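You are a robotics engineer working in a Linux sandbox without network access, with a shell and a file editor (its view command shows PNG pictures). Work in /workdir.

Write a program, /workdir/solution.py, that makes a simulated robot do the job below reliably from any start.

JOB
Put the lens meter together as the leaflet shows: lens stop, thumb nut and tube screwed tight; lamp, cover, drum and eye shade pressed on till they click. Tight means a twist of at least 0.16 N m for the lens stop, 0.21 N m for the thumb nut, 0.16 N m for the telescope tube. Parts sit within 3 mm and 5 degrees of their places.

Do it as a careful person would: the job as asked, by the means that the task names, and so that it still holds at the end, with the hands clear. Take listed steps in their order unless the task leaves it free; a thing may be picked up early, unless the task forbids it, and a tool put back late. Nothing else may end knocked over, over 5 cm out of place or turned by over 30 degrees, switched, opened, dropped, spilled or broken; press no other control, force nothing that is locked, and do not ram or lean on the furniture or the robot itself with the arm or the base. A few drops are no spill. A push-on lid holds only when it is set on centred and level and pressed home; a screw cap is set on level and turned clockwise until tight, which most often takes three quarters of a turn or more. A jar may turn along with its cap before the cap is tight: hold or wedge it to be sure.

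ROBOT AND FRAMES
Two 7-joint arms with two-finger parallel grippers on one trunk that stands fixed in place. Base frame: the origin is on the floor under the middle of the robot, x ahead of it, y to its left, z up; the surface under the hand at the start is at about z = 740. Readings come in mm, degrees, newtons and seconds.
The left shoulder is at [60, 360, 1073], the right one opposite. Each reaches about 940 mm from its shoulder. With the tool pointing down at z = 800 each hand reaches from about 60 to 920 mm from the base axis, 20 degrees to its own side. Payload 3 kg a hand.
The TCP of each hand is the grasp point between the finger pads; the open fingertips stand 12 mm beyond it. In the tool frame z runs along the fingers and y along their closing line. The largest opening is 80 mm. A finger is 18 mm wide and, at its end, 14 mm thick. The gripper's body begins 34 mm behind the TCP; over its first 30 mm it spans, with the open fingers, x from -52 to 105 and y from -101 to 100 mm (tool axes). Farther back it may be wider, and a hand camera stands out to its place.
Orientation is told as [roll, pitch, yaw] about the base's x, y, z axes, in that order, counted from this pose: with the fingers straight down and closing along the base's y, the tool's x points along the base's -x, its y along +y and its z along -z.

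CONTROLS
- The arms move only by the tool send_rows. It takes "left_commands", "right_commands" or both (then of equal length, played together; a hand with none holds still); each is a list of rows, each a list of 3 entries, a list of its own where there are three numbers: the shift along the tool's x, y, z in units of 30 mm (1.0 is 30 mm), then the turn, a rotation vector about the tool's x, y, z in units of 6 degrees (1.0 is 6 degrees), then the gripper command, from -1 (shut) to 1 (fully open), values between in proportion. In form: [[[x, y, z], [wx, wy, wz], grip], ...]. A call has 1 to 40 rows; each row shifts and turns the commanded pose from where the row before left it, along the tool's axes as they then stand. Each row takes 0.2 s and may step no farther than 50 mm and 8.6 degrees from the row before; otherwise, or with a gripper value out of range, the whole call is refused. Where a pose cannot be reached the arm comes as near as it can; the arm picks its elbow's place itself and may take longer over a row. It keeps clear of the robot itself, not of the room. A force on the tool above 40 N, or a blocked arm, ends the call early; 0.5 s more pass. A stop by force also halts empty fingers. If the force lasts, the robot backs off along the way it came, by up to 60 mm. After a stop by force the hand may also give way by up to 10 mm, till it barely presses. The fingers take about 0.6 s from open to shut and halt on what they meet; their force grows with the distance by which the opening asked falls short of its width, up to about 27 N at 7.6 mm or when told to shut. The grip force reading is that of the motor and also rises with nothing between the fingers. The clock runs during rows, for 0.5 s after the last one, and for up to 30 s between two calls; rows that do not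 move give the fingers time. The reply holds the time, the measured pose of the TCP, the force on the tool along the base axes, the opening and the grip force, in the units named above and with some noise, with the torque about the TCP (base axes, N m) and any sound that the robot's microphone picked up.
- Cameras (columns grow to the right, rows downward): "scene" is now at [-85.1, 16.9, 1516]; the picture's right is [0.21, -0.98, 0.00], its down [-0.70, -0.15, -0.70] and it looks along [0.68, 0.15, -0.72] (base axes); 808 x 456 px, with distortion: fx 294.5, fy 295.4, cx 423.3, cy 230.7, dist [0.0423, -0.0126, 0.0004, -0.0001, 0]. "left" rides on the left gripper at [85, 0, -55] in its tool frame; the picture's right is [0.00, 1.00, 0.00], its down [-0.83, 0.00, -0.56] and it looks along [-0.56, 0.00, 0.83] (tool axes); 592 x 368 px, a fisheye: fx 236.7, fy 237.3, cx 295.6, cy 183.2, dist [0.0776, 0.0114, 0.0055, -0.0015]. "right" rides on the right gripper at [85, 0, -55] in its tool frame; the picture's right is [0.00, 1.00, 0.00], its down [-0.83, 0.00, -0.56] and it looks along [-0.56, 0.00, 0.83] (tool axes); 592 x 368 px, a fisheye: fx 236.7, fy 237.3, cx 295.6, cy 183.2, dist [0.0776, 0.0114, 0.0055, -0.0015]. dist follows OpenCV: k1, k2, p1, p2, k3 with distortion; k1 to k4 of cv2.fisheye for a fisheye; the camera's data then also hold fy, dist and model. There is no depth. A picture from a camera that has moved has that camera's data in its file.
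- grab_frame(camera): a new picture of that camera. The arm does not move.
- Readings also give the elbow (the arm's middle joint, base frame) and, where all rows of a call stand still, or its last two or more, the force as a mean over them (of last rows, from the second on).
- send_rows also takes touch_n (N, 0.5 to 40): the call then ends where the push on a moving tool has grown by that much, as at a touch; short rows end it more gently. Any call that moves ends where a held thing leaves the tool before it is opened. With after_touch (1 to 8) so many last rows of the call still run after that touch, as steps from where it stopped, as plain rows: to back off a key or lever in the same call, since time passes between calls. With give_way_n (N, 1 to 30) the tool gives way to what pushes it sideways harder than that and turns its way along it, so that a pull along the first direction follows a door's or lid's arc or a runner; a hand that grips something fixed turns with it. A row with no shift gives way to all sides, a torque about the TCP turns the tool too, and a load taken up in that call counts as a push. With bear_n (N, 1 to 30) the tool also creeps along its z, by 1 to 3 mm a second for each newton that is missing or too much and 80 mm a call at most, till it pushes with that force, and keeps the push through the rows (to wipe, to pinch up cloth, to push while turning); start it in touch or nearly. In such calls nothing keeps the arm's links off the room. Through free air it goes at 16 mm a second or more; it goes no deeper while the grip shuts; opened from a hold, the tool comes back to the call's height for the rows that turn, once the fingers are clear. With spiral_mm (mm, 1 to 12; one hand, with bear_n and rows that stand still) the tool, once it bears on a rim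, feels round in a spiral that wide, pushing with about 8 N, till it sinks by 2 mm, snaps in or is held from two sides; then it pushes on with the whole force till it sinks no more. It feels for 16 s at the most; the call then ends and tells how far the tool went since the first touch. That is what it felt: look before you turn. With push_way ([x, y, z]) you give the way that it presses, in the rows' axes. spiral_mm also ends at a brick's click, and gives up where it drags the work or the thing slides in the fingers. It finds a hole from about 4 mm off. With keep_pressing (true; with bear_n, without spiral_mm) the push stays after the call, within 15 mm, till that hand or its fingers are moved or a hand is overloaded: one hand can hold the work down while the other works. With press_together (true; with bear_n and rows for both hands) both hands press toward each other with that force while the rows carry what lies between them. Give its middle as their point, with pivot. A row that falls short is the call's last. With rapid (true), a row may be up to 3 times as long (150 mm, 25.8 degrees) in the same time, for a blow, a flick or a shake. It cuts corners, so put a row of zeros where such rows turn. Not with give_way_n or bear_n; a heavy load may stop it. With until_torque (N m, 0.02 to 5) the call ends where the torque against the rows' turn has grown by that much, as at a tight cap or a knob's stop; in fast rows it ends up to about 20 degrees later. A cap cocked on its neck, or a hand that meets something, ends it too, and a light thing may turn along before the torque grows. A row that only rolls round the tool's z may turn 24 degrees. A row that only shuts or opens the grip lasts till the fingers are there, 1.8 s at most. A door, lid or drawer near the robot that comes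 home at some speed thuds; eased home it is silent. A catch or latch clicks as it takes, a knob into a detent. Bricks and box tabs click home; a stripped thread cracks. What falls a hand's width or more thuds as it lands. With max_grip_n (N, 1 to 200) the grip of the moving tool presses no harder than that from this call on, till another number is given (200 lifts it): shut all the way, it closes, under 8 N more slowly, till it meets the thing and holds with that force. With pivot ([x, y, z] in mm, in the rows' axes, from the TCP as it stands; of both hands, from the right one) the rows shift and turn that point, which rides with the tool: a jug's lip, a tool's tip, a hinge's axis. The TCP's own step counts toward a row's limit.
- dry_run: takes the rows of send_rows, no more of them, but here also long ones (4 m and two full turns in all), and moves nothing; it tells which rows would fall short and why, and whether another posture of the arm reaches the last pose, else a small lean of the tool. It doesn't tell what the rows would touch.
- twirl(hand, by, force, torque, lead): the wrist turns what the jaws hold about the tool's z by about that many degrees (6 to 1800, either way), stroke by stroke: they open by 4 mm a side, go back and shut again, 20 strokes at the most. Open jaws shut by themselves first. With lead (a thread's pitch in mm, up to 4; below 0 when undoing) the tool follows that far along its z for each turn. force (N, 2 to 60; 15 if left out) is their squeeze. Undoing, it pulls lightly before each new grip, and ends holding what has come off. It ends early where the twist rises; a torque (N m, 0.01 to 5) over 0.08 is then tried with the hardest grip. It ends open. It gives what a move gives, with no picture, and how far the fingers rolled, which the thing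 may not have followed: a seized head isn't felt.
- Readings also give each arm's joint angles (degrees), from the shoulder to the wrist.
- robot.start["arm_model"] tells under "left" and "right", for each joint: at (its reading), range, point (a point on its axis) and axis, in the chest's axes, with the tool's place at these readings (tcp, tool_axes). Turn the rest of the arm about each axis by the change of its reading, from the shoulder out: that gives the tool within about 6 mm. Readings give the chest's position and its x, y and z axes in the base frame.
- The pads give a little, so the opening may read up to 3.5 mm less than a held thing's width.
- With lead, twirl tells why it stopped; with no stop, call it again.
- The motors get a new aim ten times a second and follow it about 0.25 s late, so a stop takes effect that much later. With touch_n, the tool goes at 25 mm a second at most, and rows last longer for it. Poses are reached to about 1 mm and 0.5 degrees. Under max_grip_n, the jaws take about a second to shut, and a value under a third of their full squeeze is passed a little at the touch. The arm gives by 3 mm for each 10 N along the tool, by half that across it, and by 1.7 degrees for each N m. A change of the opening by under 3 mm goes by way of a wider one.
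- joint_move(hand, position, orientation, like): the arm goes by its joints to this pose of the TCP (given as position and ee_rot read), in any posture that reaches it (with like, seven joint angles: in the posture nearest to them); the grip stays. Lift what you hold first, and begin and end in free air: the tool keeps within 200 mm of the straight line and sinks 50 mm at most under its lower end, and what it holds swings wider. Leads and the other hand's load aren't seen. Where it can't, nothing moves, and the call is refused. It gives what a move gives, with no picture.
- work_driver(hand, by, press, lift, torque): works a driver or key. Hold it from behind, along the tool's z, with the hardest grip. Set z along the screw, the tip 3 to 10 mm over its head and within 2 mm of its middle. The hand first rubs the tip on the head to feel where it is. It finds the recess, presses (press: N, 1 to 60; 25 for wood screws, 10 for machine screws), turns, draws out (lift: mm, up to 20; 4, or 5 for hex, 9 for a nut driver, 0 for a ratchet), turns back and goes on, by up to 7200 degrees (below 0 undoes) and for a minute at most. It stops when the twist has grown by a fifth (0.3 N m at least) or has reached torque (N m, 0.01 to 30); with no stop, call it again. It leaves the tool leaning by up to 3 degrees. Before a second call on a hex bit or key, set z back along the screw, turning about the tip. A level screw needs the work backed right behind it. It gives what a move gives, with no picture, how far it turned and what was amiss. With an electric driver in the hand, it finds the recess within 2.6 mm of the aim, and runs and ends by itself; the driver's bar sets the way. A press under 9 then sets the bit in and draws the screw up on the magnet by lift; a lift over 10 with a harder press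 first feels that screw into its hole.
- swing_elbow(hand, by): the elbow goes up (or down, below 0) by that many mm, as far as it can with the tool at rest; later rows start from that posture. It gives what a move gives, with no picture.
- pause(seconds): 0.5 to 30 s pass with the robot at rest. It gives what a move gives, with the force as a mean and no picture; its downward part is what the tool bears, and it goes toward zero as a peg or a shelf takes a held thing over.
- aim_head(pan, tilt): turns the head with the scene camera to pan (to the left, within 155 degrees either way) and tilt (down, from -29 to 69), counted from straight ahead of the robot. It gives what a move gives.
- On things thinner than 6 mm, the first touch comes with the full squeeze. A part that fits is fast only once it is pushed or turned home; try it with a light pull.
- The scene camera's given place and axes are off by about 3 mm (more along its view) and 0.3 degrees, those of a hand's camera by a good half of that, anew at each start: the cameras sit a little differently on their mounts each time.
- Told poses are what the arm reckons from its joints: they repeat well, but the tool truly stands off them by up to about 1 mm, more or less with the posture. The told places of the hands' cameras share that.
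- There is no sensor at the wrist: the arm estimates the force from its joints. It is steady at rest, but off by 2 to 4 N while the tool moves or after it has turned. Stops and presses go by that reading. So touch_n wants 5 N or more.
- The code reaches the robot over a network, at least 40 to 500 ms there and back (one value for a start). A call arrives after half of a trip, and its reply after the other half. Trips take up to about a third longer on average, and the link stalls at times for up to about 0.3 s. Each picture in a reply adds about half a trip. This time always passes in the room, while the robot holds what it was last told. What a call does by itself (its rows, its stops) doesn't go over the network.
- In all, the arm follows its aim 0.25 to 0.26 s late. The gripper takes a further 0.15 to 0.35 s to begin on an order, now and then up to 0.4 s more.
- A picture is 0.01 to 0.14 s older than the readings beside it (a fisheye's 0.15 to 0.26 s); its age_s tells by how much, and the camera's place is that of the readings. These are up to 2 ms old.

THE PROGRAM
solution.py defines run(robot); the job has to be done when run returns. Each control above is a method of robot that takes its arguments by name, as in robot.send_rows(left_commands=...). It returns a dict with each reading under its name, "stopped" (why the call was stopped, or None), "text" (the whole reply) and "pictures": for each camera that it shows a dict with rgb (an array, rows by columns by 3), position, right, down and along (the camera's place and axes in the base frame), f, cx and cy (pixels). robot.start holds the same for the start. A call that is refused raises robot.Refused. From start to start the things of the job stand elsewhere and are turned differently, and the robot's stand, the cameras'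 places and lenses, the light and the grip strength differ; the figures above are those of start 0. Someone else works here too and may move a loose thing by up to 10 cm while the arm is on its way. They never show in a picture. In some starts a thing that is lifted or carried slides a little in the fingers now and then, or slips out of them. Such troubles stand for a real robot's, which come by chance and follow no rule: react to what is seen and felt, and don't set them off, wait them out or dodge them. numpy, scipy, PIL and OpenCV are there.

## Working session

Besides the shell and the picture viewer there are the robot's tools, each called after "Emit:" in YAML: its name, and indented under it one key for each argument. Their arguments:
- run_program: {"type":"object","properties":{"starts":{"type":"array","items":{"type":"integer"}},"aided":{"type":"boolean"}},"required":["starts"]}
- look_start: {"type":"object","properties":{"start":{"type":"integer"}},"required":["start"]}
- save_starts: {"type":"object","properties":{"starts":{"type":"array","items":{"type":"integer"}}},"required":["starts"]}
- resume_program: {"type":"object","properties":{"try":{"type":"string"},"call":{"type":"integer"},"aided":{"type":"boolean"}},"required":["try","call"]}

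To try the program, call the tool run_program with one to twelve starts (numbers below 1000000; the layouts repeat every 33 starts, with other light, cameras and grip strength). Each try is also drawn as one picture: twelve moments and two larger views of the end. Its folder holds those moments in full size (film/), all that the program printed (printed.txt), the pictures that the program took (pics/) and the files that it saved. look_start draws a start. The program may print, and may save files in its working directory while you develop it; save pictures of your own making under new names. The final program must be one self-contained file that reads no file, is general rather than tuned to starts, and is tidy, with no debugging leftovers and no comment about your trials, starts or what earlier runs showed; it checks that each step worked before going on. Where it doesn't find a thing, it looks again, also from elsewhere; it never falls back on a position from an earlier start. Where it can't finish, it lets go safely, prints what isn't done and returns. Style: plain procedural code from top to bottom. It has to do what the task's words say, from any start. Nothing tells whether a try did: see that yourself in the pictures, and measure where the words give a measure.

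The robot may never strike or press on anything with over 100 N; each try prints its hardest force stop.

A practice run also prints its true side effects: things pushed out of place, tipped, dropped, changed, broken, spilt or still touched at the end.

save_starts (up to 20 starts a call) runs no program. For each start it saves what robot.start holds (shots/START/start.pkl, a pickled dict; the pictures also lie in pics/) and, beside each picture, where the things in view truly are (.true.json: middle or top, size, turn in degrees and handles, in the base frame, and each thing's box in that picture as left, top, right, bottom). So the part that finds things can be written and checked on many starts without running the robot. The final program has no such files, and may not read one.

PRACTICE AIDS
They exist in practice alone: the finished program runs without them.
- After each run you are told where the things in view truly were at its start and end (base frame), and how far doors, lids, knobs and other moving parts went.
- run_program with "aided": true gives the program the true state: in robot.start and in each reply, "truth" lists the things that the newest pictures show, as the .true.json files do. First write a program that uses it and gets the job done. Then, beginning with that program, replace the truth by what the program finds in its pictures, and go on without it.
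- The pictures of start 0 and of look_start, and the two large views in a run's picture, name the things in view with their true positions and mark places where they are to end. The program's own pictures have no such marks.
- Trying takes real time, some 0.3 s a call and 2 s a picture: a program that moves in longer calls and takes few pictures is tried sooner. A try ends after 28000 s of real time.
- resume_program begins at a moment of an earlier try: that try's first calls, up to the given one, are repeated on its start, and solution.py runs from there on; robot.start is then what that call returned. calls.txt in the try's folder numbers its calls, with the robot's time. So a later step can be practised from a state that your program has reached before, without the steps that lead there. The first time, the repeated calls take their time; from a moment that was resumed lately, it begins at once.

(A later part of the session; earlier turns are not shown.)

```bash
cd /workdir && cat src/f_plan.py src/d_room.py
```

```text
# ---------------------------------------------------------------- the leaflet's steps

# The part, its seat in the base's frame, and the height at which it first meets the meter.
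STEPS = [
    ("lamp", (0, -7, 52), 65),
    ("battery", (-54, -69, 9), 43),
    ("battery", (-32, -69, 9), 43),
    ("wheel", (0, -7, 40), 77),
    ("cover", (-43, -69, 40), 59),
    ("drum", (-54, -11, 40), 51),
    ("stop", (0, -7, 53), 77),
    ("table", (0, 30, 88), 102),
    ("pad", (58, -42, 40), 45),
    ("arm", (58, 5, 72), 97),
    ("pin", (58, -23, 72), 84),
    ("pin", (58, -42, 72), 84),
    ("pin", (58, -61, 72), 84),
    ("bridge", (0, 71, 124.5), 167),
    ("nut", (0, 71, 150.5), 167),
    ("tube", (0, -7, 125), 134),
    ("eyepiece", (0, -7, 157), 170),
    ("shade", (0, -7, 183), 189),
]
PRESSED = {"lamp", "cover", "drum", "shade"}

# For each thread: the twist in N m that makes it tight, its length in turns, and the
# grip in N that runs it down.
THREADS = {"stop": (0.16, 3, 10), "nut": (0.21, 6.3, 17), "tube": (0.16, 3, 10)}

# How far over its seat a part is let go: the wheel sinks by itself, a thread is yet to be turned.
LET_GO = {"wheel": 8, "stop": 6, "nut": 8, "tube": 6}

# How far the fingers stand apart to press on a part that has no top in its middle.
STRADDLE = {"wheel": 38, "arm": 13, "bridge": 20, "nut": 14, "tube": 20, "shade": 26}

# Where a part is held: x, y, least and greatest height, the closing line and the width there.
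GRIPS = {
    "lamp": [(0, 0, 15, 24, "y", 16)],
    "battery": [(0, 0, 36, 48, "y", 14)],
    "wheel": [(0, 0, 3, 12, "y", 56)],
    "cover": [(x, 0, 7, 23, "y", 29) for x in (0, -18, 18)] + [(0, 0, 7, 23, "x", 53)],
    "drum": [(0, 0, 7, 20, "y", 33)],
    "stop": [(0, 0, 16, 29, "y", 33)],
    "table": [(x, 0, 3, 18, "y", 14) for x in (0, -25, 25, -45, 45, -48, 48)]
    + [(x, 0, 0, 18, "z", 18) for x in (0, -45, 45)],
    "pad": [(0, y, 6.6, 14, "x", 18) for y in (0, -10, 10)] + [(0, y, 2, 14, "x", 18) for y in (0, -21, 21)]
    + [(0, 0, low, 14, "y", 56) for low in (2, 6.6)],
    "arm": [(0, 0, 2.5, 20, "x", 20), (0, -30, 2.5, 12, "x", 16), (0, -64, 2.5, 12, "x", 16),
            (0, 0, 13.2, 20, "y", 20), (0, -30, 0, 12, "z", 12), (0, -64, 0, 12, "z", 12)],
    "pin": [(0, 0, 13.5, 25.6, "y", 10)],
    "bridge": [(0, 0, 12, 26, "y", 42), (0, -5, 10, 26, "x", 72), (0, -38, 2, 10, "x", 32),
               (0, -78, 2, 10, "x", 40)],
    "tube": [(0, 0, 24, 45, "y", 32)],
    "nut": [(0, 0, 3, 15, "y", 29.5)],
    "eyepiece": [(0, 0, 15.5, 26, "y", 29.6)],
    "shade": [(0, 0, 2.5, 15, "y", 38)],
}
CLOSING = {"x": turn(z=90), "y": np.eye(4), "z": turn(x=90)}

# The hand leans about its closing line by these angles from any side of a part.
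LEANS = (0, 8, 16, 24, 32, 41, 49, 58, 66, 74, 82)
SLANTS = list(itertools.product((-32, -24, -16, -8, 0, 8, 16, 24, 32), (-25, 0, 25)))

# The lines of the mat, by their x, on which parts are set down.
MAT_LINES = range(-110, 130, 15)

NO_MOVE = {"costs": [np.inf], "least": 0}

# ---------------------------------------------------------------- choosing grips


def spins(count):
    return np.array([turn(z=360 * i / count) for i in range(count)])


def upright(pose):
    return pose[2, 2] > 0.99


def like_poses(kind, pose):
    """The poses in which a part looks as it does in this one, with the same side up."""
    if abs(pose[2, 2]) < 0.99 or kind in LOPSIDED:
        return pose[None]
    return pose @ spins(36 if kind in ROUND else 2)


def grip_cost(kind, grip, hold):
    """A cost that grows as the pads cover less of a hold; infinite if the hand meets the part elsewhere."""
    x, y, low, high, _, width = hold
    across, along, deep = carry(inverse(grip), corners(kind)).T
    if np.any((deep < -31) | ((abs(across) < 10) & (abs(along) > width / 2 + 1) & (deep < 12.5))):
        return np.inf
    across, _, deep = carry(inverse(grip), np.linspace((x, y, low), (x, y, high), 40)).T
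    covered = np.mean((abs(across) < 9) & (abs(deep - 2.5) < 9.5)) * (high - low)
    lever = np.linalg.norm(middle(kind)[:2] - [x, y])
    return np.inf if covered < 4 else max(0, 9 - covered) / 2 + lever / 20 + max(0, width - 56) / 8


def grips(kind, source, target, slants=((0, 0),)):
    """The ways to hold a part from above in two poses, as a table of columns.

    "grip" is the tool's pose in the part's frame. "onset" is the same before the fingers shut; it
    differs by a slant, a roll and a swivel, that the part gives in to as it is squeezed.
    """
    found, leans = [], np.add.outer((0, 90, 180, 270), LEANS).ravel()
    for hold, flip, lean in itertools.product(GRIPS[kind], (0, 180), leans):
        x, y, low, high, closing, width = hold
        centre = shift(x, y, (low + high) / 2)
        facing = CLOSING[closing] @ turn(z=flip) @ turn(y=lean) @ DOWN
        axes = np.array([(pose @ facing)[2, :3] for pose in (source, target)])
        if np.any(abs(axes[:, 1]) > (0.65, 0.15)) or axes[:, 2].max() > -0.1:
            continue
        tilt = np.degrees(np.arccos(np.minimum(1, -axes[:, 2]))).mean()
        for roll, swivel in slants:
            up, skew = source[2, :3], np.hypot(roll, swivel * (not even(kind, source)))
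            slant = centre @ turn(*up * swivel) @ turn(*np.cross(up, facing[:3, 1]) * roll) @ inverse(centre)
            grip, opening = centre @ facing, min(80, width + 9 + 4 * round(skew / 10))
            tips = lattice((-9, 9), (-opening / 2 - 14, opening / 2 + 14), 12)
            for pose, bent, least in (source, slant, -99), (target, np.eye(4), low if upright(target) else -99):
                floor = max((corners(kind) @ pose[2, :3]).min() + 1.3, least)
                lift = max(0, floor - (carry(bent @ grip, tips) @ pose[2, :3]).min())
                grip = shift(*pose[2, :3] * lift / np.cos(np.radians(roll))) @ grip
            cost = grip_cost(kind, grip, hold) + tilt / 13 + skew / 4
            if cost < np.inf:
                found.append((grip, slant @ grip, width, opening, cost))
    return dict(zip(("grip", "onset", "width", "opening", "cost"), map(np.array, zip(*found))))


def holds(maps, poses, tools, openings):
    """What it costs each hand to have each of the tool poses, given in a part's frame, at each pose of the part."""
    tools = poses.reshape(-1, 4, 4) @ tools[:, None]
    costs = np.zeros((len(HANDS), *tools.shape[:2]))
    for opening in set(openings):
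        some = np.broadcast_to((openings == opening)[:, None], tools.shape[:2])
        costs[:, some] = crowding(maps, tools[some], opening)
    free = np.isfinite(costs[0])
    if free.any():
        costs[:, free] += [strain(hand, maps, tools[free]) for hand in HANDS]
    return costs.reshape(*costs.shape[:2], *poses.shape[:2])


def cheapest(choices, costs, count):
    costs = costs.min((0, 2, 3)) + choices["cost"]
    kept = costs.argsort()[:np.clip(np.isfinite(costs).sum(), 1, count)]
    return {name: column[kept] for name, column in choices.items()}


def best_move(kind, maps, sources, targets, onward, slants=((0, 0),)):
    """The cheapest way to take a part from a source to a target, and what it costs from each source.

    Both are rows of like poses; onward is the cost that remains from each target, or None at the seat.
    """
    choices = grips(kind, sources[0, 0], targets[0, 0], slants)
    if not choices:
        return dict(NO_MOVE, costs=np.full(len(sources), np.inf))
    if len(sources) == 1 < len(targets):
        choices = cheapest(choices, holds(maps, sources, choices["onset"], choices["opening"]), 16)
    if len(targets) == 1 < len(sources):
        choices = cheapest(choices, holds(maps, targets, choices["grip"], choices["width"] + 6), 16)
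    puts = holds(maps, targets, choices["grip"], choices["width"] + 6) + choices["cost"][:, None, None]
    steepness = np.degrees(np.arccos(np.clip(-choices["grip"][:, 2, 2], -1, 1)))
    puts += np.maximum(0, steepness - 40)[:, None, None] / 2 if onward is None else onward[:, None]
    costs = holds(maps, sources, choices["onset"], choices["opening"]) + puts.min((2, 3), keepdims=True)
    costs[int(NOW["hand"] == "left")] += 0.3
    hand, grip, *source = np.unravel_index(costs.argmin(), costs.shape)
    return {"costs": costs.min((0, 1, 3)), "least": puts.min(), "hand": HANDS[hand], "seats": onward is None,
            "from": sources[tuple(source)], "to": targets.reshape(-1, 4, 4)[puts[hand, grip].argmin()],
            **{name: column[grip] for name, column in choices.items()}}


def free_spots(kind, maps, xs, count):
    """The roomiest places for a part on the lines of the mat with these x."""
    spots = carry(NOW["mat"], lattice(xs, np.arange(-330, 331, 15))).reshape(-1, 3)
    room, tall = [cv2.distanceTransform(np.uint8(maps[0] <= TABLE_Z + height), cv2.DIST_L2, 3)[cells(spots)]
                  for height in (1, 60)]
    room -= np.linalg.norm(corners(kind) - middle(kind), axis=1).max()
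    merit = np.minimum(room, 60) / 20 + np.minimum(tall, 150) / 40 - np.where(room < 8, np.inf, 0)
    for hand in HANDS:
        reach = np.linalg.norm(spots - shoulder(hand), axis=1)
        merit -= np.clip(reach - 720, 0, 150) / 100 + np.maximum(520 - reach, 0) / 50
    found = []
    while len(found) < count and np.isfinite(merit.max()):
        found.append(spots[merit.argmax()])
        merit[np.linalg.norm(spots - found[-1], axis=1) < 130] = -np.inf
    return found


def spread_over(kind, rest, spots):
    """Rows of like poses for a part in a rest, on each of the spots and turned every way."""
    rest = shift(*-carry(rest, middle(kind))[:2]) @ rest
    yaws = spins(36)[:36 // len(like_poses(kind, rest)):2]
    return np.array([like_poses(kind, shift(*spot) @ yaw @ rest) for spot in spots for yaw in yaws])


def stations(kind, pose, maps):
    """Where a part may be set down on its way, upright first: for each rest, rows of like poses."""
    standing_up, *lying = rests(kind)
    spots, useful = free_spots(kind, maps, MAT_LINES, 3), [standing_up]
    if pose[2, 2] < 0.8:
        spots = spots[:2] + free_spots(kind, maps, [-136], 2)
        if not grips(kind, pose, standing_up):
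            useful += [rest for rest in lying if grips(kind, rest, standing_up) and grips(kind, pose, rest)]
        useful.append(max(lying, key=lambda rest: rest[2, :3] @ pose[2, :3]))
    return [spread_over(kind, rest, spots) for rest in useful if spots]


def cost_of(move):
    return move["costs"][0]


def plan(part, seat, due=True):
    """The best move of a part: to its seat if it is due, or to a rest from where it gets there; else None."""
    kind, pose, maps = part["kind"], part["pose"], relief(but=part)
    here = like_poses(kind, pose)[None]
    goals = [(like_poses(kind, NOW["base"] @ shift(*seat) @ shift(z=LET_GO.get(kind, 0)))[None], None)]
    lies_flat = nearest_rest(kind, pose)[2, :3] @ pose[2, :3] > 0.9995
    best = best_move(kind, maps, here, *goals[0]) if due and lies_flat else NO_MOVE
    if not cost_of(best) < min(best["least"] + 5, 11):
        for there in stations(kind, pose, maps):
            goals.append((there, 3 + np.min([best_move(kind, maps, there, *goal)["costs"] for goal in goals], 0)))
            best = min(best, best_move(kind, maps, here, *goals[-1]), key=cost_of)
    if cost_of(best) > 24 and goals[1:]:
        best = min(best, best_move(kind, maps, here, *goals[-1], SLANTS), key=cost_of)
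    return best if cost_of(best) < np.inf else None
# ---------------------------------------------------------------- room for the hand

MARGINS = (1, 2, 4, 7, 11, 16)


def standing(but=None):
    """The meter and the loose parts, as a list of (solids, pose)."""
    loose = [(SHAPES[part["kind"]], part["pose"]) for part in NOW["loose"] if part is not but]
    return loose + ([(solids_of("base"), NOW["base"])] if NOW["base"] is not None else [])


def forget(part):
    """Strike a part from the loose ones, and keep a trace of where it was."""
    NOW["loose"] = [other for other in NOW["loose"] if other is not part]
    NOW["traces"].insert(0, (part["kind"], carry(part["pose"], middle(part["kind"]))))


def slices(solid):
    """A solid that narrows toward its top, cut into layers."""
    form, x, y, a, b, bottom, top, paint = solid
    if form != "cone" or a <= b:
        return [solid]
    radii, levels = np.linspace(a, b, 6), np.linspace(bottom, top, 6)
    return [(form, x, y, *radii[i:i + 2], *levels[i:i + 2], paint) for i in range(5)]


def relief(but=None):
    """Maps of how high things stand on the bench, widened by each of the margins."""
    layers = [carry(pose, creases([layer], max(1.0, layer[3] / 50))[:, :3])
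              for solids, pose in [(FIXTURES, NOW["mat"]), *standing(but)]
              for solid in solids if not hollow(solid) for layer in slices(solid)]
    heights = np.zeros((1300, 2200), np.float32)
    for points in sorted(layers, key=lambda points: points[:, 2].max()):
        hull = cv2.convexHull(np.int32(np.rint(points[:, 1::-1] + [1100, 0])))
        cv2.fillConvexPoly(heights, hull, points[:, 2].max())
    maps = []
    for growth in np.diff((0, *MARGINS)):
        heights = cv2.dilate(heights, cv2.getStructuringElement(cv2.MORPH_ELLIPSE, (2 * growth + 1,) * 2))
        maps.append(heights)
    return maps


def skin(solids, step):
    """Points all over the faces of boxes."""
    found = []
    for _, x, y, a, b, bottom, top, _ in solids:
        ends = (x - a / 2, x + a / 2), (y - b / 2, y + b / 2), (bottom, top)
        points = np.stack(np.meshgrid(*[np.linspace(*end, int(np.ptp(end) / step) + 2) for end in ends]), -1)
        outer = np.ones(points.shape[:3], bool)
        outer[1:-1, 1:-1, 1:-1] = False
        found.append(points[outer])
    return np.vstack(found)


def fingers(opening):
    return skin([("box", 0, side * (opening + thick) / 2, wide, thick, back, front, None) for side in (-1, 1)
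                 for wide, thick, back, front in ((18, 14, 2, 12), (19, 18, -10, 2), (20, 22, -20, -10),
                                                  (21, 26.5, -34, -20))], 5)


def cells(points):
    return np.int32(points[..., 0] + 0.5).clip(0, 1299), np.int32(points[..., 1] + 1100.5).clip(0, 2199)


def sunk(heights, poses, points):
    """For each pose, how far the points that ride with it reach down into a height map."""
    depths = []
    for some in np.array_split(np.float32(poses), len(poses) // 50 + 1):
        carried = (some[:, :3, :3] @ np.float32(points).T + some[:, :3, 3:]).swapaxes(1, 2)
        depths.append((heights[cells(carried)] - carried[..., 2]).max(1))
    return np.concatenate(depths)


def crowding(maps, poses, opening):
    """For each tool pose, a cost that grows as the hand nears things; infinite where it meets them."""
    body, tips = skin(HAND, 7), fingers(opening)
    cost = np.zeros(len(poses))
    near_tips = near_body = np.arange(len(poses))
    for heights, margin, tip_cost, body_cost in zip(maps[::-1], MARGINS[::-1], (0.05, 0.1, 0.4, 1.2, 3, np.inf),
                                                    (0.2, 0.4, 1, 3, 8, np.inf)):
        near_tips, near_body = [some[sunk(heights, poses[some], points) > -clear]
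                                for some, points, clear in ((near_tips, tips, 1), (near_body, body, margin))]
        cost[near_tips] += tip_cost
        cost[near_body] += body_cost
    return cost


# ---------------------------------------------------------------- reach of the arms


def yaw_of(poses):
    """The turn of a tool about the vertical, told by its closing line."""
    return np.degrees(np.arctan2(-poses[..., 0, 1], poses[..., 1, 1]))


def wrapped(angles):
    return (angles + 180) % 360 - 180


def side_of(hand):
    return 1 if hand == "left" else -1


def shoulder(hand):
    return carry(NOW["chest"], NOW["arms"][hand]["point"][0])


def bearing(hand, poses):
    away = poses[..., :3, 3] - shoulder(hand)
    return np.degrees(np.arctan2(away[..., 1], away[..., 0]))


def wound(hand, poses):
    """The yaw of tool poses, counted so that the wrist can turn straight from one to another."""
    middle_yaw = bearing(hand, poses) - 45 * side_of(hand)
    return middle_yaw + wrapped(yaw_of(poses) - middle_yaw)


def chain(hand, angles):
    """For rows of joint angles: the joints' points, their axes and the tool's pose."""
    arm = NOW["arms"][hand]
    pose, points, axes = np.tile(NOW["chest"], (len(angles), 1, 1)), [], []
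    for change, point, axis in zip((angles - arm["at"]).T, arm["point"], arm["axis"]):
        points.append(pose[:, :3, :3] @ point + pose[:, :3, 3])
        axes.append(pose[:, :3, :3] @ axis)
        step = np.tile(np.eye(4), (len(angles), 1, 1))
        step[:, :3, :3] = Rotation.from_rotvec(np.outer(change, axis), degrees=True).as_matrix()
        step[:, :3, 3] = point - step[:, :3, :3] @ point
        pose = pose @ step
    return np.stack(points, 1), np.stack(axes, 1), pose @ arm["tool"]


def postures(hand, poses):
    """Joint angles, elbow up, for tool poses, and whether each is reached."""
    limits, side = np.array(NOW["arms"][hand]["range"]).T, side_of(hand)
    angles = np.tile([0.0, 30, 0, 100, 0, 50, 0], (len(poses), 1))
    angles[:, 0] = -side * bearing(hand, poses)
    angles[:, 6] = side * (wound(hand, poses) - bearing(hand, poses))
    ease = np.array([1, 1, 0.35, 1, 1, 1, 1])
    for _ in range(14):
        points, axes, tools = chain(hand, angles)
        turns = Rotation.from_matrix(poses[:, :3, :3] @ tools[:, :3, :3].swapaxes(1, 2)).as_rotvec()
        error = np.c_[(poses - tools)[:, :3, 3] / 300, turns]
        slopes = np.dstack([np.cross(axes, tools[:, None, :3, 3] - points) / 300, axes]) * ease[:, None]
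        step = slopes @ np.linalg.solve(slopes.swapaxes(1, 2) @ slopes + 1e-3 * np.eye(6), error[..., None])
        step = np.degrees(step[..., 0]) * ease
        angles = np.clip(angles + step / np.maximum(1, abs(step).max(1, keepdims=True) / 20), *limits)
    return angles, abs(error).max(1) < 0.003


def strain(hand, maps, poses):
    """For each tool pose, a cost that grows near poses that failed and near the arm's limits; infinite beyond."""
    angles, reached = postures(hand, poses)
    low, high = np.array(NOW["arms"][hand]["range"]).T
    low[3] = 31
    spare = np.minimum(angles - low, high - angles)
    points = chain(hand, angles)[0]
    underside = 62 * unit(lattice(*[np.arange(-3, 4)] * 2, -2.5)).reshape(-1, 3)
    for share in (0, 0.2, 0.4, 0.6, 0.8):
        forearm = np.tile(np.eye(4), (len(poses), 1, 1))
        forearm[:, :3, 3] = points[:, 4] + share * (points[:, 3] - points[:, 4])
        reached &= sunk(maps[-1], forearm, underside) < -8
    cost = (np.maximum(0, 1 - spare / 25) ** 2).sum(1) * 3 + (angles[:, 4] / 70) ** 2 + abs(angles[:, 6]) / 300
    cost += np.maximum(0, 20 - angles[:, 1]) / 20
    for failed in NOW["failed"][hand]:
        off = abs(poses - failed)
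        cost += 3 * ((off[:, :2, 3].max(1) < 30) & (off[:, :3, :3].max((1, 2)) < 0.35))
    return np.where(reached & np.all(spare > [4, 4, 4, 1, 4, 4, 4], 1), cost, np.inf)


def trouble(hand, maps, poses, opening):
    cost = crowding(maps, poses, opening)
    free = np.isfinite(cost)
    if free.any():
        cost[free] += strain(hand, maps, poses[free])
    return cost
```

```bash
cd /workdir && cat src/g_survey.py dev/debug.py dev/mock.py
```

```text
# ---------------------------------------------------------------- looking over the bench

# Spots of the mat, from left to right, over which a hand takes its first and its further pictures.
FIRST_SPOTS = [(-85, 270), (40, 200), (-85, 0), (40, -200), (-85, -290)]
FURTHER_SPOTS = [(0, 460), (-170, 330), (230, 230), (-170, 0), (170, 0), (120, -230), (-170, -330), (50, -480)]

# Spots of the meter that a hand looks at for a part that fell onto it.
METER_SPOTS = [(0, -48, 50), (-58, 45, 55), (58, 50, 55), (0, 35, 145)]


def wake(robot):
    """Note how the robot stands; give the views that it starts with."""
    start = robot.start
    chest = shift(*start["chest position"])
    chest[:3, :3] = np.array(start["chest axes"]).T
    NOW.update(robot=robot, reading=start, chest=chest, creases={}, cast={}, hand="left", load=None, heard="",
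               mat=None, base=None, loose=[], traces=[], placed=None, fitted=[], undone=[],
               opening={hand: 80 for hand in HANDS}, failed={hand: [] for hand in HANDS})
    NOW["aim"] = {hand: tool(hand) for hand in HANDS}
    NOW["arms"] = {hand: dict(start["arm_model"][hand], tool=inverse(chest) @ tool(hand)) for hand in HANDS}
    views = [make_view(name, picture, NOW["aim"].get(name, told_pose(picture)), 80)
             for name, picture in start["pictures"].items()]
    NOW["mount"] = {view["name"]: inverse(view["tool"]) @ told_pose(view) for view in views}
    return views


def head_views():
    """Pictures from the head to both sides, with the hands out of the way."""
    views = []
    for hand in HANDS:
        glide(hand, parking(hand))
    for pan in (30, -30, 0):
        call("aim_head", pan=pan, tilt=45)
        picture = NOW["robot"].grab_frame(camera="scene")["pictures"]["scene"]
        views.append(make_view("scene", picture, told_pose(picture), 80))
    return views


def views_from(stands):
    """A picture from each of the hands and tool poses that can be reached."""
    views = []
    for hand, pose in stands:
        try:
            take_turn(hand)
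            travel(hand, pose)
            views.append(look(hand))
        except Setback as setback:
            print(f"Setback: {setback}.")
            note("VIEW SETBACK", setback)  #dbg
            rise(hand, 40)
    return views


def overview():
    poses = [shift(*carry(NOW["mat"], (*spot, 250))) @ DOWN for spot in FIRST_SPOTS]
    lefts = np.clip(sum(pose[1, 3] > 0 for pose in poses), 1, len(poses) - 1)
    lifts = np.maximum(0, sunk(relief()[-1], np.array(poses), fingers(80)) + 30)
    return views_from((HANDS[int(i >= lefts)], shift(z=lifts[i]) @ pose) for i, pose in enumerate(poses))


def viewpoints(point, height, count):
    """Hands and tool poses, at least so high over a point, that show it from different sides."""
    maps, screens = relief(), standing()
    leans, lifts, yaws = np.array(list(itertools.product((0, -20, 20), (0, 50, 110), range(0, 360, 20)))).T
    poses = np.array([shift(*point) @ turn(z=yaw) @ turn(y=-lean) @ shift(z=height + lift) @ DOWN
                      for lean, lift, yaw in zip(leans, lifts, yaws)])
    rays = unit((poses @ NOW["mount"]["left"])[:, :3, 3] - point)
    hidden = np.any([cast(solids, pose, point, rays)[1] >= 0 for solids, pose in screens], 0)
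    costs = np.array([trouble(hand, maps, poses, 80) for hand in HANDS])
    costs += 3 * crowding(maps, shift(z=-15) @ poses, 80) + lifts / 40 + abs(leans) / 20 + 30 * hidden
    stands = []
    while len(stands) < count and costs.min() < (20 if stands else 50):
        hand, best = np.unravel_index(costs.argmin(), costs.shape)
        stands.append((HANDS[hand], poses[best]))
        costs += np.interp(abs(wrapped(yaws - yaws[best])), (0, 40, 100), (30, 6, 0))
        costs[1 - hand] += 4
    return sorted(stands, key=lambda stand: (stand[0], wound(*stand)))


def inside(solids, points):
    found = np.zeros(len(points), bool)
    for solid in solids:
        _, x, y, a, b, bottom, top, _ = solid
        east, north, up = abs(points - [x, y, (bottom + top) / 2]).T
        within = (east < a / 2) & (north < b / 2) if square(solid) else np.hypot(east, north) < (a + b) / 2
        found[within & (up < (top - bottom) / 2)] = not hollow(solid)
    return found


def taken(kind, pose):
    """Whether the room that a part needs at the pose is taken by the bench, the meter or a part already known."""
    low, high = corners(kind).min(0), corners(kind).max(0)
    points = np.array(list(itertools.product(*np.linspace(low + 1, high - 1, 12).T)))
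    points = carry(pose, points[inside(SHAPES[kind], points)])
    return any(inside(solids, carry(inverse(at), points)).mean() > 0.2
               for solids, at in [(FIXTURES[:2], NOW["mat"]), *standing()])


def wanted():
    """The kinds of the parts that are neither on the meter nor known to lie anywhere."""
    kinds = [kind for kind, _, _ in STEPS[len(NOW["fitted"]) + (NOW["placed"] is not None):]]
    for part in NOW["loose"]:
        kinds.remove(part["kind"])
    return kinds


def sightings(views, fallen, within=on_bench):
    """Score, kind and pose of what looks like a wanted part on the bench, upright or else fallen, best first."""
    found = []
    for kind in sorted(set(wanted())):
        poses = [shift(z=TABLE_Z) @ rest for rest in rests(kind)[:None if fallen else 1]]
        found += [(score, kind, pose) for score, pose in candidates(views, kind, poses, standing(), within)]
    return sorted(found, key=lambda entry: -entry[0])


def adopt(found, least):
    for score, kind, pose in sorted(found, key=lambda entry: -entry[0]):
        if score > least and kind in wanted() and not taken(kind, pose):
            NOW["loose"].append({"kind": kind, "pose": pose})
            note_part("found", score, kind, pose)  #dbg


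def close_sightings(views, point):
    """Like sightings, in close views around a point, for parts that lie in any way."""
    def within(place):
        return on_bench(place) and np.linalg.norm((place - point)[:2]) < 100

    screens = standing()
    found = [(kind, pose) for score, kind, pose in sightings(views, True, within) if score > 0.3]
    askew = [(kind, pose) for kind in sorted(set(wanted())) for pose in tumbled(views, kind, screens, within)]
    found += [(kind, freed(views, kind, pose, screens, (5, 4, 3, 2, 1.5))) for kind, pose in found + askew]
    found = [(evidence(views, kind, pose, screens), kind, pose) for kind, pose in found]
    return [(score, kind, settled(views, kind, pose)) for score, kind, pose in found if score > 0.35]


def search(leads):
    """Look closely at each lead, a kind and a point, while that kind is wanted."""
    visited = []
    for kind, point in leads:
        if kind in wanted() and all(np.linalg.norm(point - old) > 45 for old in visited):
            note("  inspect", point, DEV["n"])  #dbg
            visited.append(point)
            views = views_from(viewpoints(point, 100, 3))
            found = close_sightings(views, point)
            [note_part("     maybe", *f) for f in sorted(found, key=lambda e: -e[0])[:2]]  #dbg
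            adopt(found, 0.48)


def hints(views):
    """The strong and the weak leads that the views give."""
    found = [(score, kind, carry(pose, middle(kind))) for score, kind, pose in sightings(views, True)
             if score > 0.33 and not taken(kind, pose)]
    [note("     lead", round(f[0], 2), *f[1:]) for f in found[:3]]  #dbg
    return [entry[1:] for entry in found if entry[0] > 0.5], [entry[1:] for entry in found if entry[0] <= 0.5][:5]


def find_base(views):
    found = [] if NOW["base"] is None else [refined(views, "base", NOW["base"], [])]
    if not found or found[0][0] < 0.5:
        found += candidates(views, "base", [shift(z=TABLE_Z)], [])
    score, pose = max(found, key=lambda entry: entry[0], default=(0, None))
    if score < 0.35:
        raise Setback("the meter's base is not in sight")
    NOW["base"] = pose
    note_part("found", score, "base", pose)  #dbg


def take_stock(views):
    """Check where the base and the loose parts are, and search for those that are missing."""
    find_base(views)
    for part in list(NOW["loose"]):
        score, pose = refined(views, part["kind"], part["pose"], standing(but=part), 3)
        if score < 0.45 or apart(pose, part["pose"])[0] > 5:
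            note_part("  gone", score, part["kind"], pose)  #dbg
            forget(part)
    strong, weak = hints(views)
    on_meter = [(kind, carry(NOW["base"], spot)) for kind in wanted() for spot in METER_SPOTS]
    search(strong + NOW["traces"] + weak + on_meter)
    if wanted():
        points = carry(NOW["mat"], [(*spot, 20) for spot in FURTHER_SPOTS])
        stands = sorted([stand for point in points for stand in viewpoints(point, 200, 1)], key=lambda stand: stand[0])
        search(sum(hints(views_from(stands)), []))
    note("missing", wanted())  #dbg


def survey(views):
    """Find the mat, the base and the parts that stand ready."""
    NOW["mat"] = find_mat(views)
    if NOW["mat"] is None:
        NOW["mat"] = find_mat(head_views())
    if NOW["mat"] is None:
        raise Setback("the work mat is not in sight")
    views = overview()
    if {view["name"] for view in views} != set(HANDS):
        raise Setback("the hands do not get over the mat")
    learn_cast(views)
    for hand in HANDS:
        calibrate([view for view in views if view["name"] == hand])
    NOW["mat"] = fit(SHAPES["mat"], NOW["mat"], views, [20, 20, 0, 0, 0, 3], (8, 5, 3, 2))[0]
    find_base(views)
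    adopt(sightings(views, False), 0.5)
    if wanted():
        take_stock(views)


# ================= dev only =================
import pickle as _pk, sys as _sys, time as _time, traceback as _tb, os as _os, glob as _glob
np.set_printoptions(precision=2, suppress=True, linewidth=200)
DEV = {"n": 0, "views": [], "k": 0}
def note(*a, quiet=False):
    quiet or print(*a, file=DEV["log"], flush=True); print(*a, file=DEV["full"], flush=True)
_STD = ('stops so far','stopped','text','clock','pictures','truth','chest position','chest axes','head pan, tilt')
def note_reply(control, arguments, r):
    h = "left" if "left_commands" in arguments else "right" if "right_commands" in arguments else arguments.get("hand", NOW.get("hand") or "left")
    a = {k: (len(v) if k.endswith("commands") else np.round(v, 2).tolist() if not isinstance(v, (str, bool)) else v) for k, v in arguments.items()}
    extra = {k: v for k, v in r.items() if k not in _STD and not k.startswith(("left_", "right_", "stopped")) and "joints allow" not in k}
    print(f"      #{DEV['n']} {r['clock']} {control[:6]} {a} p{r[h+'_position']} r{r[h+'_ee_rot']} F{r[h+'_wrist_force']} T{r[h+'_wrist_torque']} w{r[h+'_gripper_width']} g{r[h+'_grip_force']} q{np.round(r[h+'_joint angles']).astype(int).tolist()}", r["stopped"] or "", extra or "", file=DEV["full"], flush=True)
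    if extra or r["stopped"]: print(f"    #{DEV['n']}", (r["stopped"] or "").split("): ")[-1].replace("the force on the tool changed by as much as was asked", "touch").replace("the commanded pose now lies on the row's line, as far along as the tool got", "line"), extra or "", file=DEV["log"], flush=True)
def note_miss(a, b): print("        miss", (a - b)[:3, 3], turn_of(a @ inverse(b)), file=DEV["full"], flush=True)
def note_view(view):
    view["n"] = DEV["n"]; view["truth"] = DEV.get("truth")
    DEV["views"].append(dict({k: v for k, v in view.items() if k != "rgb"}, rgb=cv2.imencode(".png", np.uint8(view["rgb"]), [cv2.IMWRITE_PNG_COMPRESSION, 1])[1]))
    with open("views.bin", "ab") as f: _pk.dump(DEV["views"][-1], f)
    DEV["views"][-1] = None
def show(view, tag, items):
    uv = np.vstack([outline(view, s, T, [own_hand(view)] + [o for o in items if o[1] is not T])[1] for s, T in items] + [np.zeros((0, 2))])
    last = outline(view, *items[-1], [])[1]
    DEV.setdefault("shows", []).append((view["n"], tag, uv, last, items))
def note_route(kind, p):
    A, B = p["from"] @ p["onset"], p["to"] @ p["grip"]
    pitch = lambda T: np.degrees(np.arctan2(-T[2, 0], -T[2, 2]))
    note(f"{kind} #{DEV['n']} t={NOW['reading']['clock']} {p['hand']} pitch {pitch(A):.0f}->{pitch(B):.0f} yaw {yaw_of(A):.0f}->{yaw_of(B):.0f} w{p['width']} cost {cost_of(p):.1f}", "" if np.allclose(p["grip"], p["onset"]) else "SLANT %s" % turn_of(p["onset"] @ inverse(p["grip"])).round(), "" if p["seats"] else "VIA %s" % p["to"][:2, 3])
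def note_part(tag, score, kind, pose): note(tag, kind, round(score, 2), carry(pose, middle(kind)).round(), "" if pose[2, 2] > 0.99 else "up %s" % pose[2, :3])
def final_look():
    try:
        views = views_from(viewpoints(carry(NOW["base"], (0, -20, 120)), 170, 2))
        for hand in HANDS: park(hand)
    except Exception: note(_tb.format_exc())
def checkpoint(tag, **more):
    _pk.dump(({k: v for k, v in NOW.items() if k not in ("robot", "creases")}, more), open(f"ck_{DEV['n']}.pkl", "wb"))
    print("checkpoint", tag, DEV["n"], file=DEV["full"], flush=True)
def resumed(robot):
    if robot.start["clock"] < 0.5: return False
    state, DEV["more"] = _pk.loads(RESUME)
    NOW.update(state, robot=robot, creases={}); DEV["n"] = RESUME_N
    for k, v in NOW.pop("camera fix", {}).items(): NOW["mount"][k] = NOW["mount"].get(k, v) @ v
    return True
class _Count:
    def __init__(self, robot): self._r = robot
    def __getattr__(self, k):
        v = getattr(self._r, k)
        if k in ("start", "Refused"): return v
        def f(**kw):
            DEV["n"] += 1
            r = v(**kw)
            if k == "grab_frame": DEV["truth"] = r.get("truth")
            return r
        return f
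_run = run
def run(robot):
    DEV["log"] = open("log.txt", "w"); DEV["full"] = open("full.txt", "w"); t = _time.time()
    try: _run(_Count(robot))
    except Exception: note(_tb.format_exc()); print("CRASH")
    note("END real", round(_time.time() - t), "cpu", round(_time.process_time()), "clock", NOW["reading"]["clock"], "calls", DEV["n"], "pics", len(DEV["views"]))
    _pk.dump((DEV["views"], DEV.get("shows", []), {k: v for k, v in NOW.items() if k not in ("robot", "creases")}), open("views.pkl", "wb"))
"""mock.py START [slip-kinds...]: logic test of solution.py on a crude kinematic stand-in"""
from env import *
import types, runpy
s=int(sys.argv[1]); slips=list(sys.argv[2:]); rng=np.random.default_rng(s)
world(s); d=NOW['reading']; NOW['failed']={h:[] for h in HANDS}
for k in wanted(): NOW['loose'].append(dict(kind=k,pose=shift(*free_spots(k,relief(),np.arange(-100,130,20),1)[0])))
parts=NOW['loose']; base=NOW['base']; mat=NOW['mat']
T={h:tool(h) for h in HANDS}; W={h:80. for h in HANDS}; H={h:None for h in HANDS}; S=dict(t=0.,hard=True)
Minv=np.linalg.inv(np.float32([[1/3,1,-0.5],[1/3,-1,-0.5],[1/3,0,1]]))
def col(p): l,_,r,b,_,_=PAINTS[p or 'steel']; return np.exp(np.array([l+4.85+(0.25 if p in(None,'steel') else 0),r,b])@Minv)-10
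def render(h):
    pic=dict(d['pictures'][h]); v=make_view(h,pic,T[h],W[h]); px=lattice(np.arange(592),np.arange(368))[...,:2].swapaxes(0,1).reshape(-1,2)
    rays=to_rays(v,px); eye=eye_pose(v)[:3,3]; D=np.full(len(rays),np.inf); C=np.tile([150.,138,116],(len(rays),1))
    pads=[("box",0.4,sd*(W[h]/2+4.1),17.5,8.2,-5.6,10,"black") for sd in(-1,1)]
    for sol,P in [(SHAPES['mat'],mat),(SHAPES['base'],base),(pads,T[h])]+[(SHAPES[p['kind']],p['pose']) for p in parts]:
        q=carry(P,creases(sol,4.)[:,:3]); c=unit(q.mean(0)-eye); m=np.flatnonzero(rays@c>(unit(q-eye)@c).min()-0.003)
        if not len(m): continue
        dep,wh=cast(sol,P,eye,rays[m]); ok=dep<D[m]; m,dep,wh=m[ok],dep[ok],wh[ok]; D[m]=dep
        loc=carry(inverse(P),eye+rays[m]*dep[:,None]); A=np.array([x[1:7] for x in sol],float)[wh]
        flat=np.minimum(abs(loc[:,2]-A[:,4]),abs(loc[:,2]-A[:,5]))<0.1; xs=abs(abs(loc[:,0]-A[:,0])-A[:,2]/2)<0.1
        C[m]=np.array([col(x[7]) if x[7] or not hollow(x) else col('black') for x in sol])[wh]*np.where(flat,1.08,np.where(xs,0.72,0.86))[:,None]
    pic['rgb']=np.uint8(np.clip(cv2.GaussianBlur(C.reshape(368,592,3),(0,0),0.8)+rng.normal(0,1.5,(368,592,3)),0,255)); return pic
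def reply(stopped=None,**k):
    r=dict(d,stopped=stopped,clock=round(S['t'],1),**k); r.pop('arm_model')
    for h in HANDS:
        r[h+'_position']=T[h][:3,3].round(1).tolist(); r[h+'_ee_rot']=Rotation.from_matrix((T[h]@DOWN)[:3,:3]).as_euler('xyz',degrees=True).round(1).tolist(); r[h+'_gripper_width']=round(W[h],1)
        r[h+'_wrist_torque']=[0,0,0.4 if H[h] and S['hard'] else 0]
    return r
class Refused(Exception): pass
def send_rows(touch_n=None,rapid=False,max_grip_n=None,bear_n=None,spiral_mm=None,push_way=None,**k):
    (key,rows),=k.items(); h=key.split('_')[0]; assert 1<=len(rows)<=40; json.dumps(rows)
    if max_grip_n: S['hard']=max_grip_n>50
    for sh,tu,g in rows:
        if np.linalg.norm(sh)*30>50*(1+2*rapid) or np.linalg.norm(tu)*6>8.6*(1+2*rapid): print('ROW TOO LONG',sh,tu); raise Refused('row too long')
    S['t']+=0.8
    for sh,tu,g in rows:
        S['t']+=0.2; old=T[h]; T[h]=T[h]@shift(*np.array(sh)*30)@turn(*np.array(tu)*6); w=(g+1)*40
        if H[h] and w>W[h]:
            p=H[h][0]; H[h]=None
            if p.get('seat') is not None: p['pose'][2,3]=p['seat']
        if not H[h]:
            for p in parts if w<W[h]-3 else []:
                ws=[max(W[h]/2-cast(SHAPES[p['kind']],p['pose'],carry(T[h],(x,sd*W[h]/2,z)),-sd*T[h][None,:3,1])[0][0] for x in(-8,-4,0,4,8) for z in(-6,0,6,11)) for sd in(-1,1)] if apart(p['pose'],T[h])[0]<120 else [-1,-1]
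                if sum(ws)>w: W[h]=sum(ws); H[h]=(p,shift(0,(ws[0]-ws[1])/2,0)@inverse(T[h])@p['pose'],T[h][2,3])
            if not H[h]: W[h]=w
        if H[h]:
            p=H[h][0]; p['pose']=T[h]@H[h][1]
            if p['kind'] in slips and T[h][2,3]>H[h][2]+25:
                slips.remove(p['kind']); R=rests(p['kind']); H[h]=None; W[h]=0.; NOW['loose']=[q for q in parts if q is not p]; c=p['pose'][:2,3].copy()
                while 1:
                    p['pose']=shift(*c+rng.normal(0,25,2),740)@turn(z=rng.uniform(0,360))@R[rng.integers(1,len(R))]
                    if relief()[0][cells(carry(p['pose'],corners(p['kind'])))].max()<741: break
                print('DROP',p['kind'],carry(p['pose'],middle(p['kind'])),p['pose'][2,:3]); return reply('the held thing left the tool')
            for kind,seat,e in STEPS:
                off=carry(inverse(base),p['pose'][:3,3])-seat
                if kind==p['kind'] and np.hypot(*off[:2])<2 and off[2]<LET_GO.get(kind,0)+2 and p['pose'][2,2]>0.99:
                    p['seat']=740+seat[2]; dz=LET_GO.get(kind,0)-off[2]
                    if touch_n and dz>0 and kind!='wheel':
                        T[h]=shift(z=dz)@T[h]; p['pose']=T[h]@H[h][1]; return reply("touch; row's line",**({'heard':'snap'} if kind in PRESSED else {}))
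    return reply()
def joint_move(hand,position,orientation,like): T[hand]=rd({'_position':position,'_ee_rot':orientation},''); return reply()
robot=types.SimpleNamespace(start=d,Refused=Refused,send_rows=send_rows,joint_move=joint_move,dry_run=lambda **k:{},pause=lambda seconds:reply(),grab_frame=lambda camera:{'pictures':{camera:render(camera)}})
os.makedirs(f'/workdir/runs/mock{s}',exist_ok=True); os.chdir(f'/workdir/runs/mock{s}'); os.system('rm -f *')
runpy.run_path('/workdir/solution.py')['run'](robot)
```

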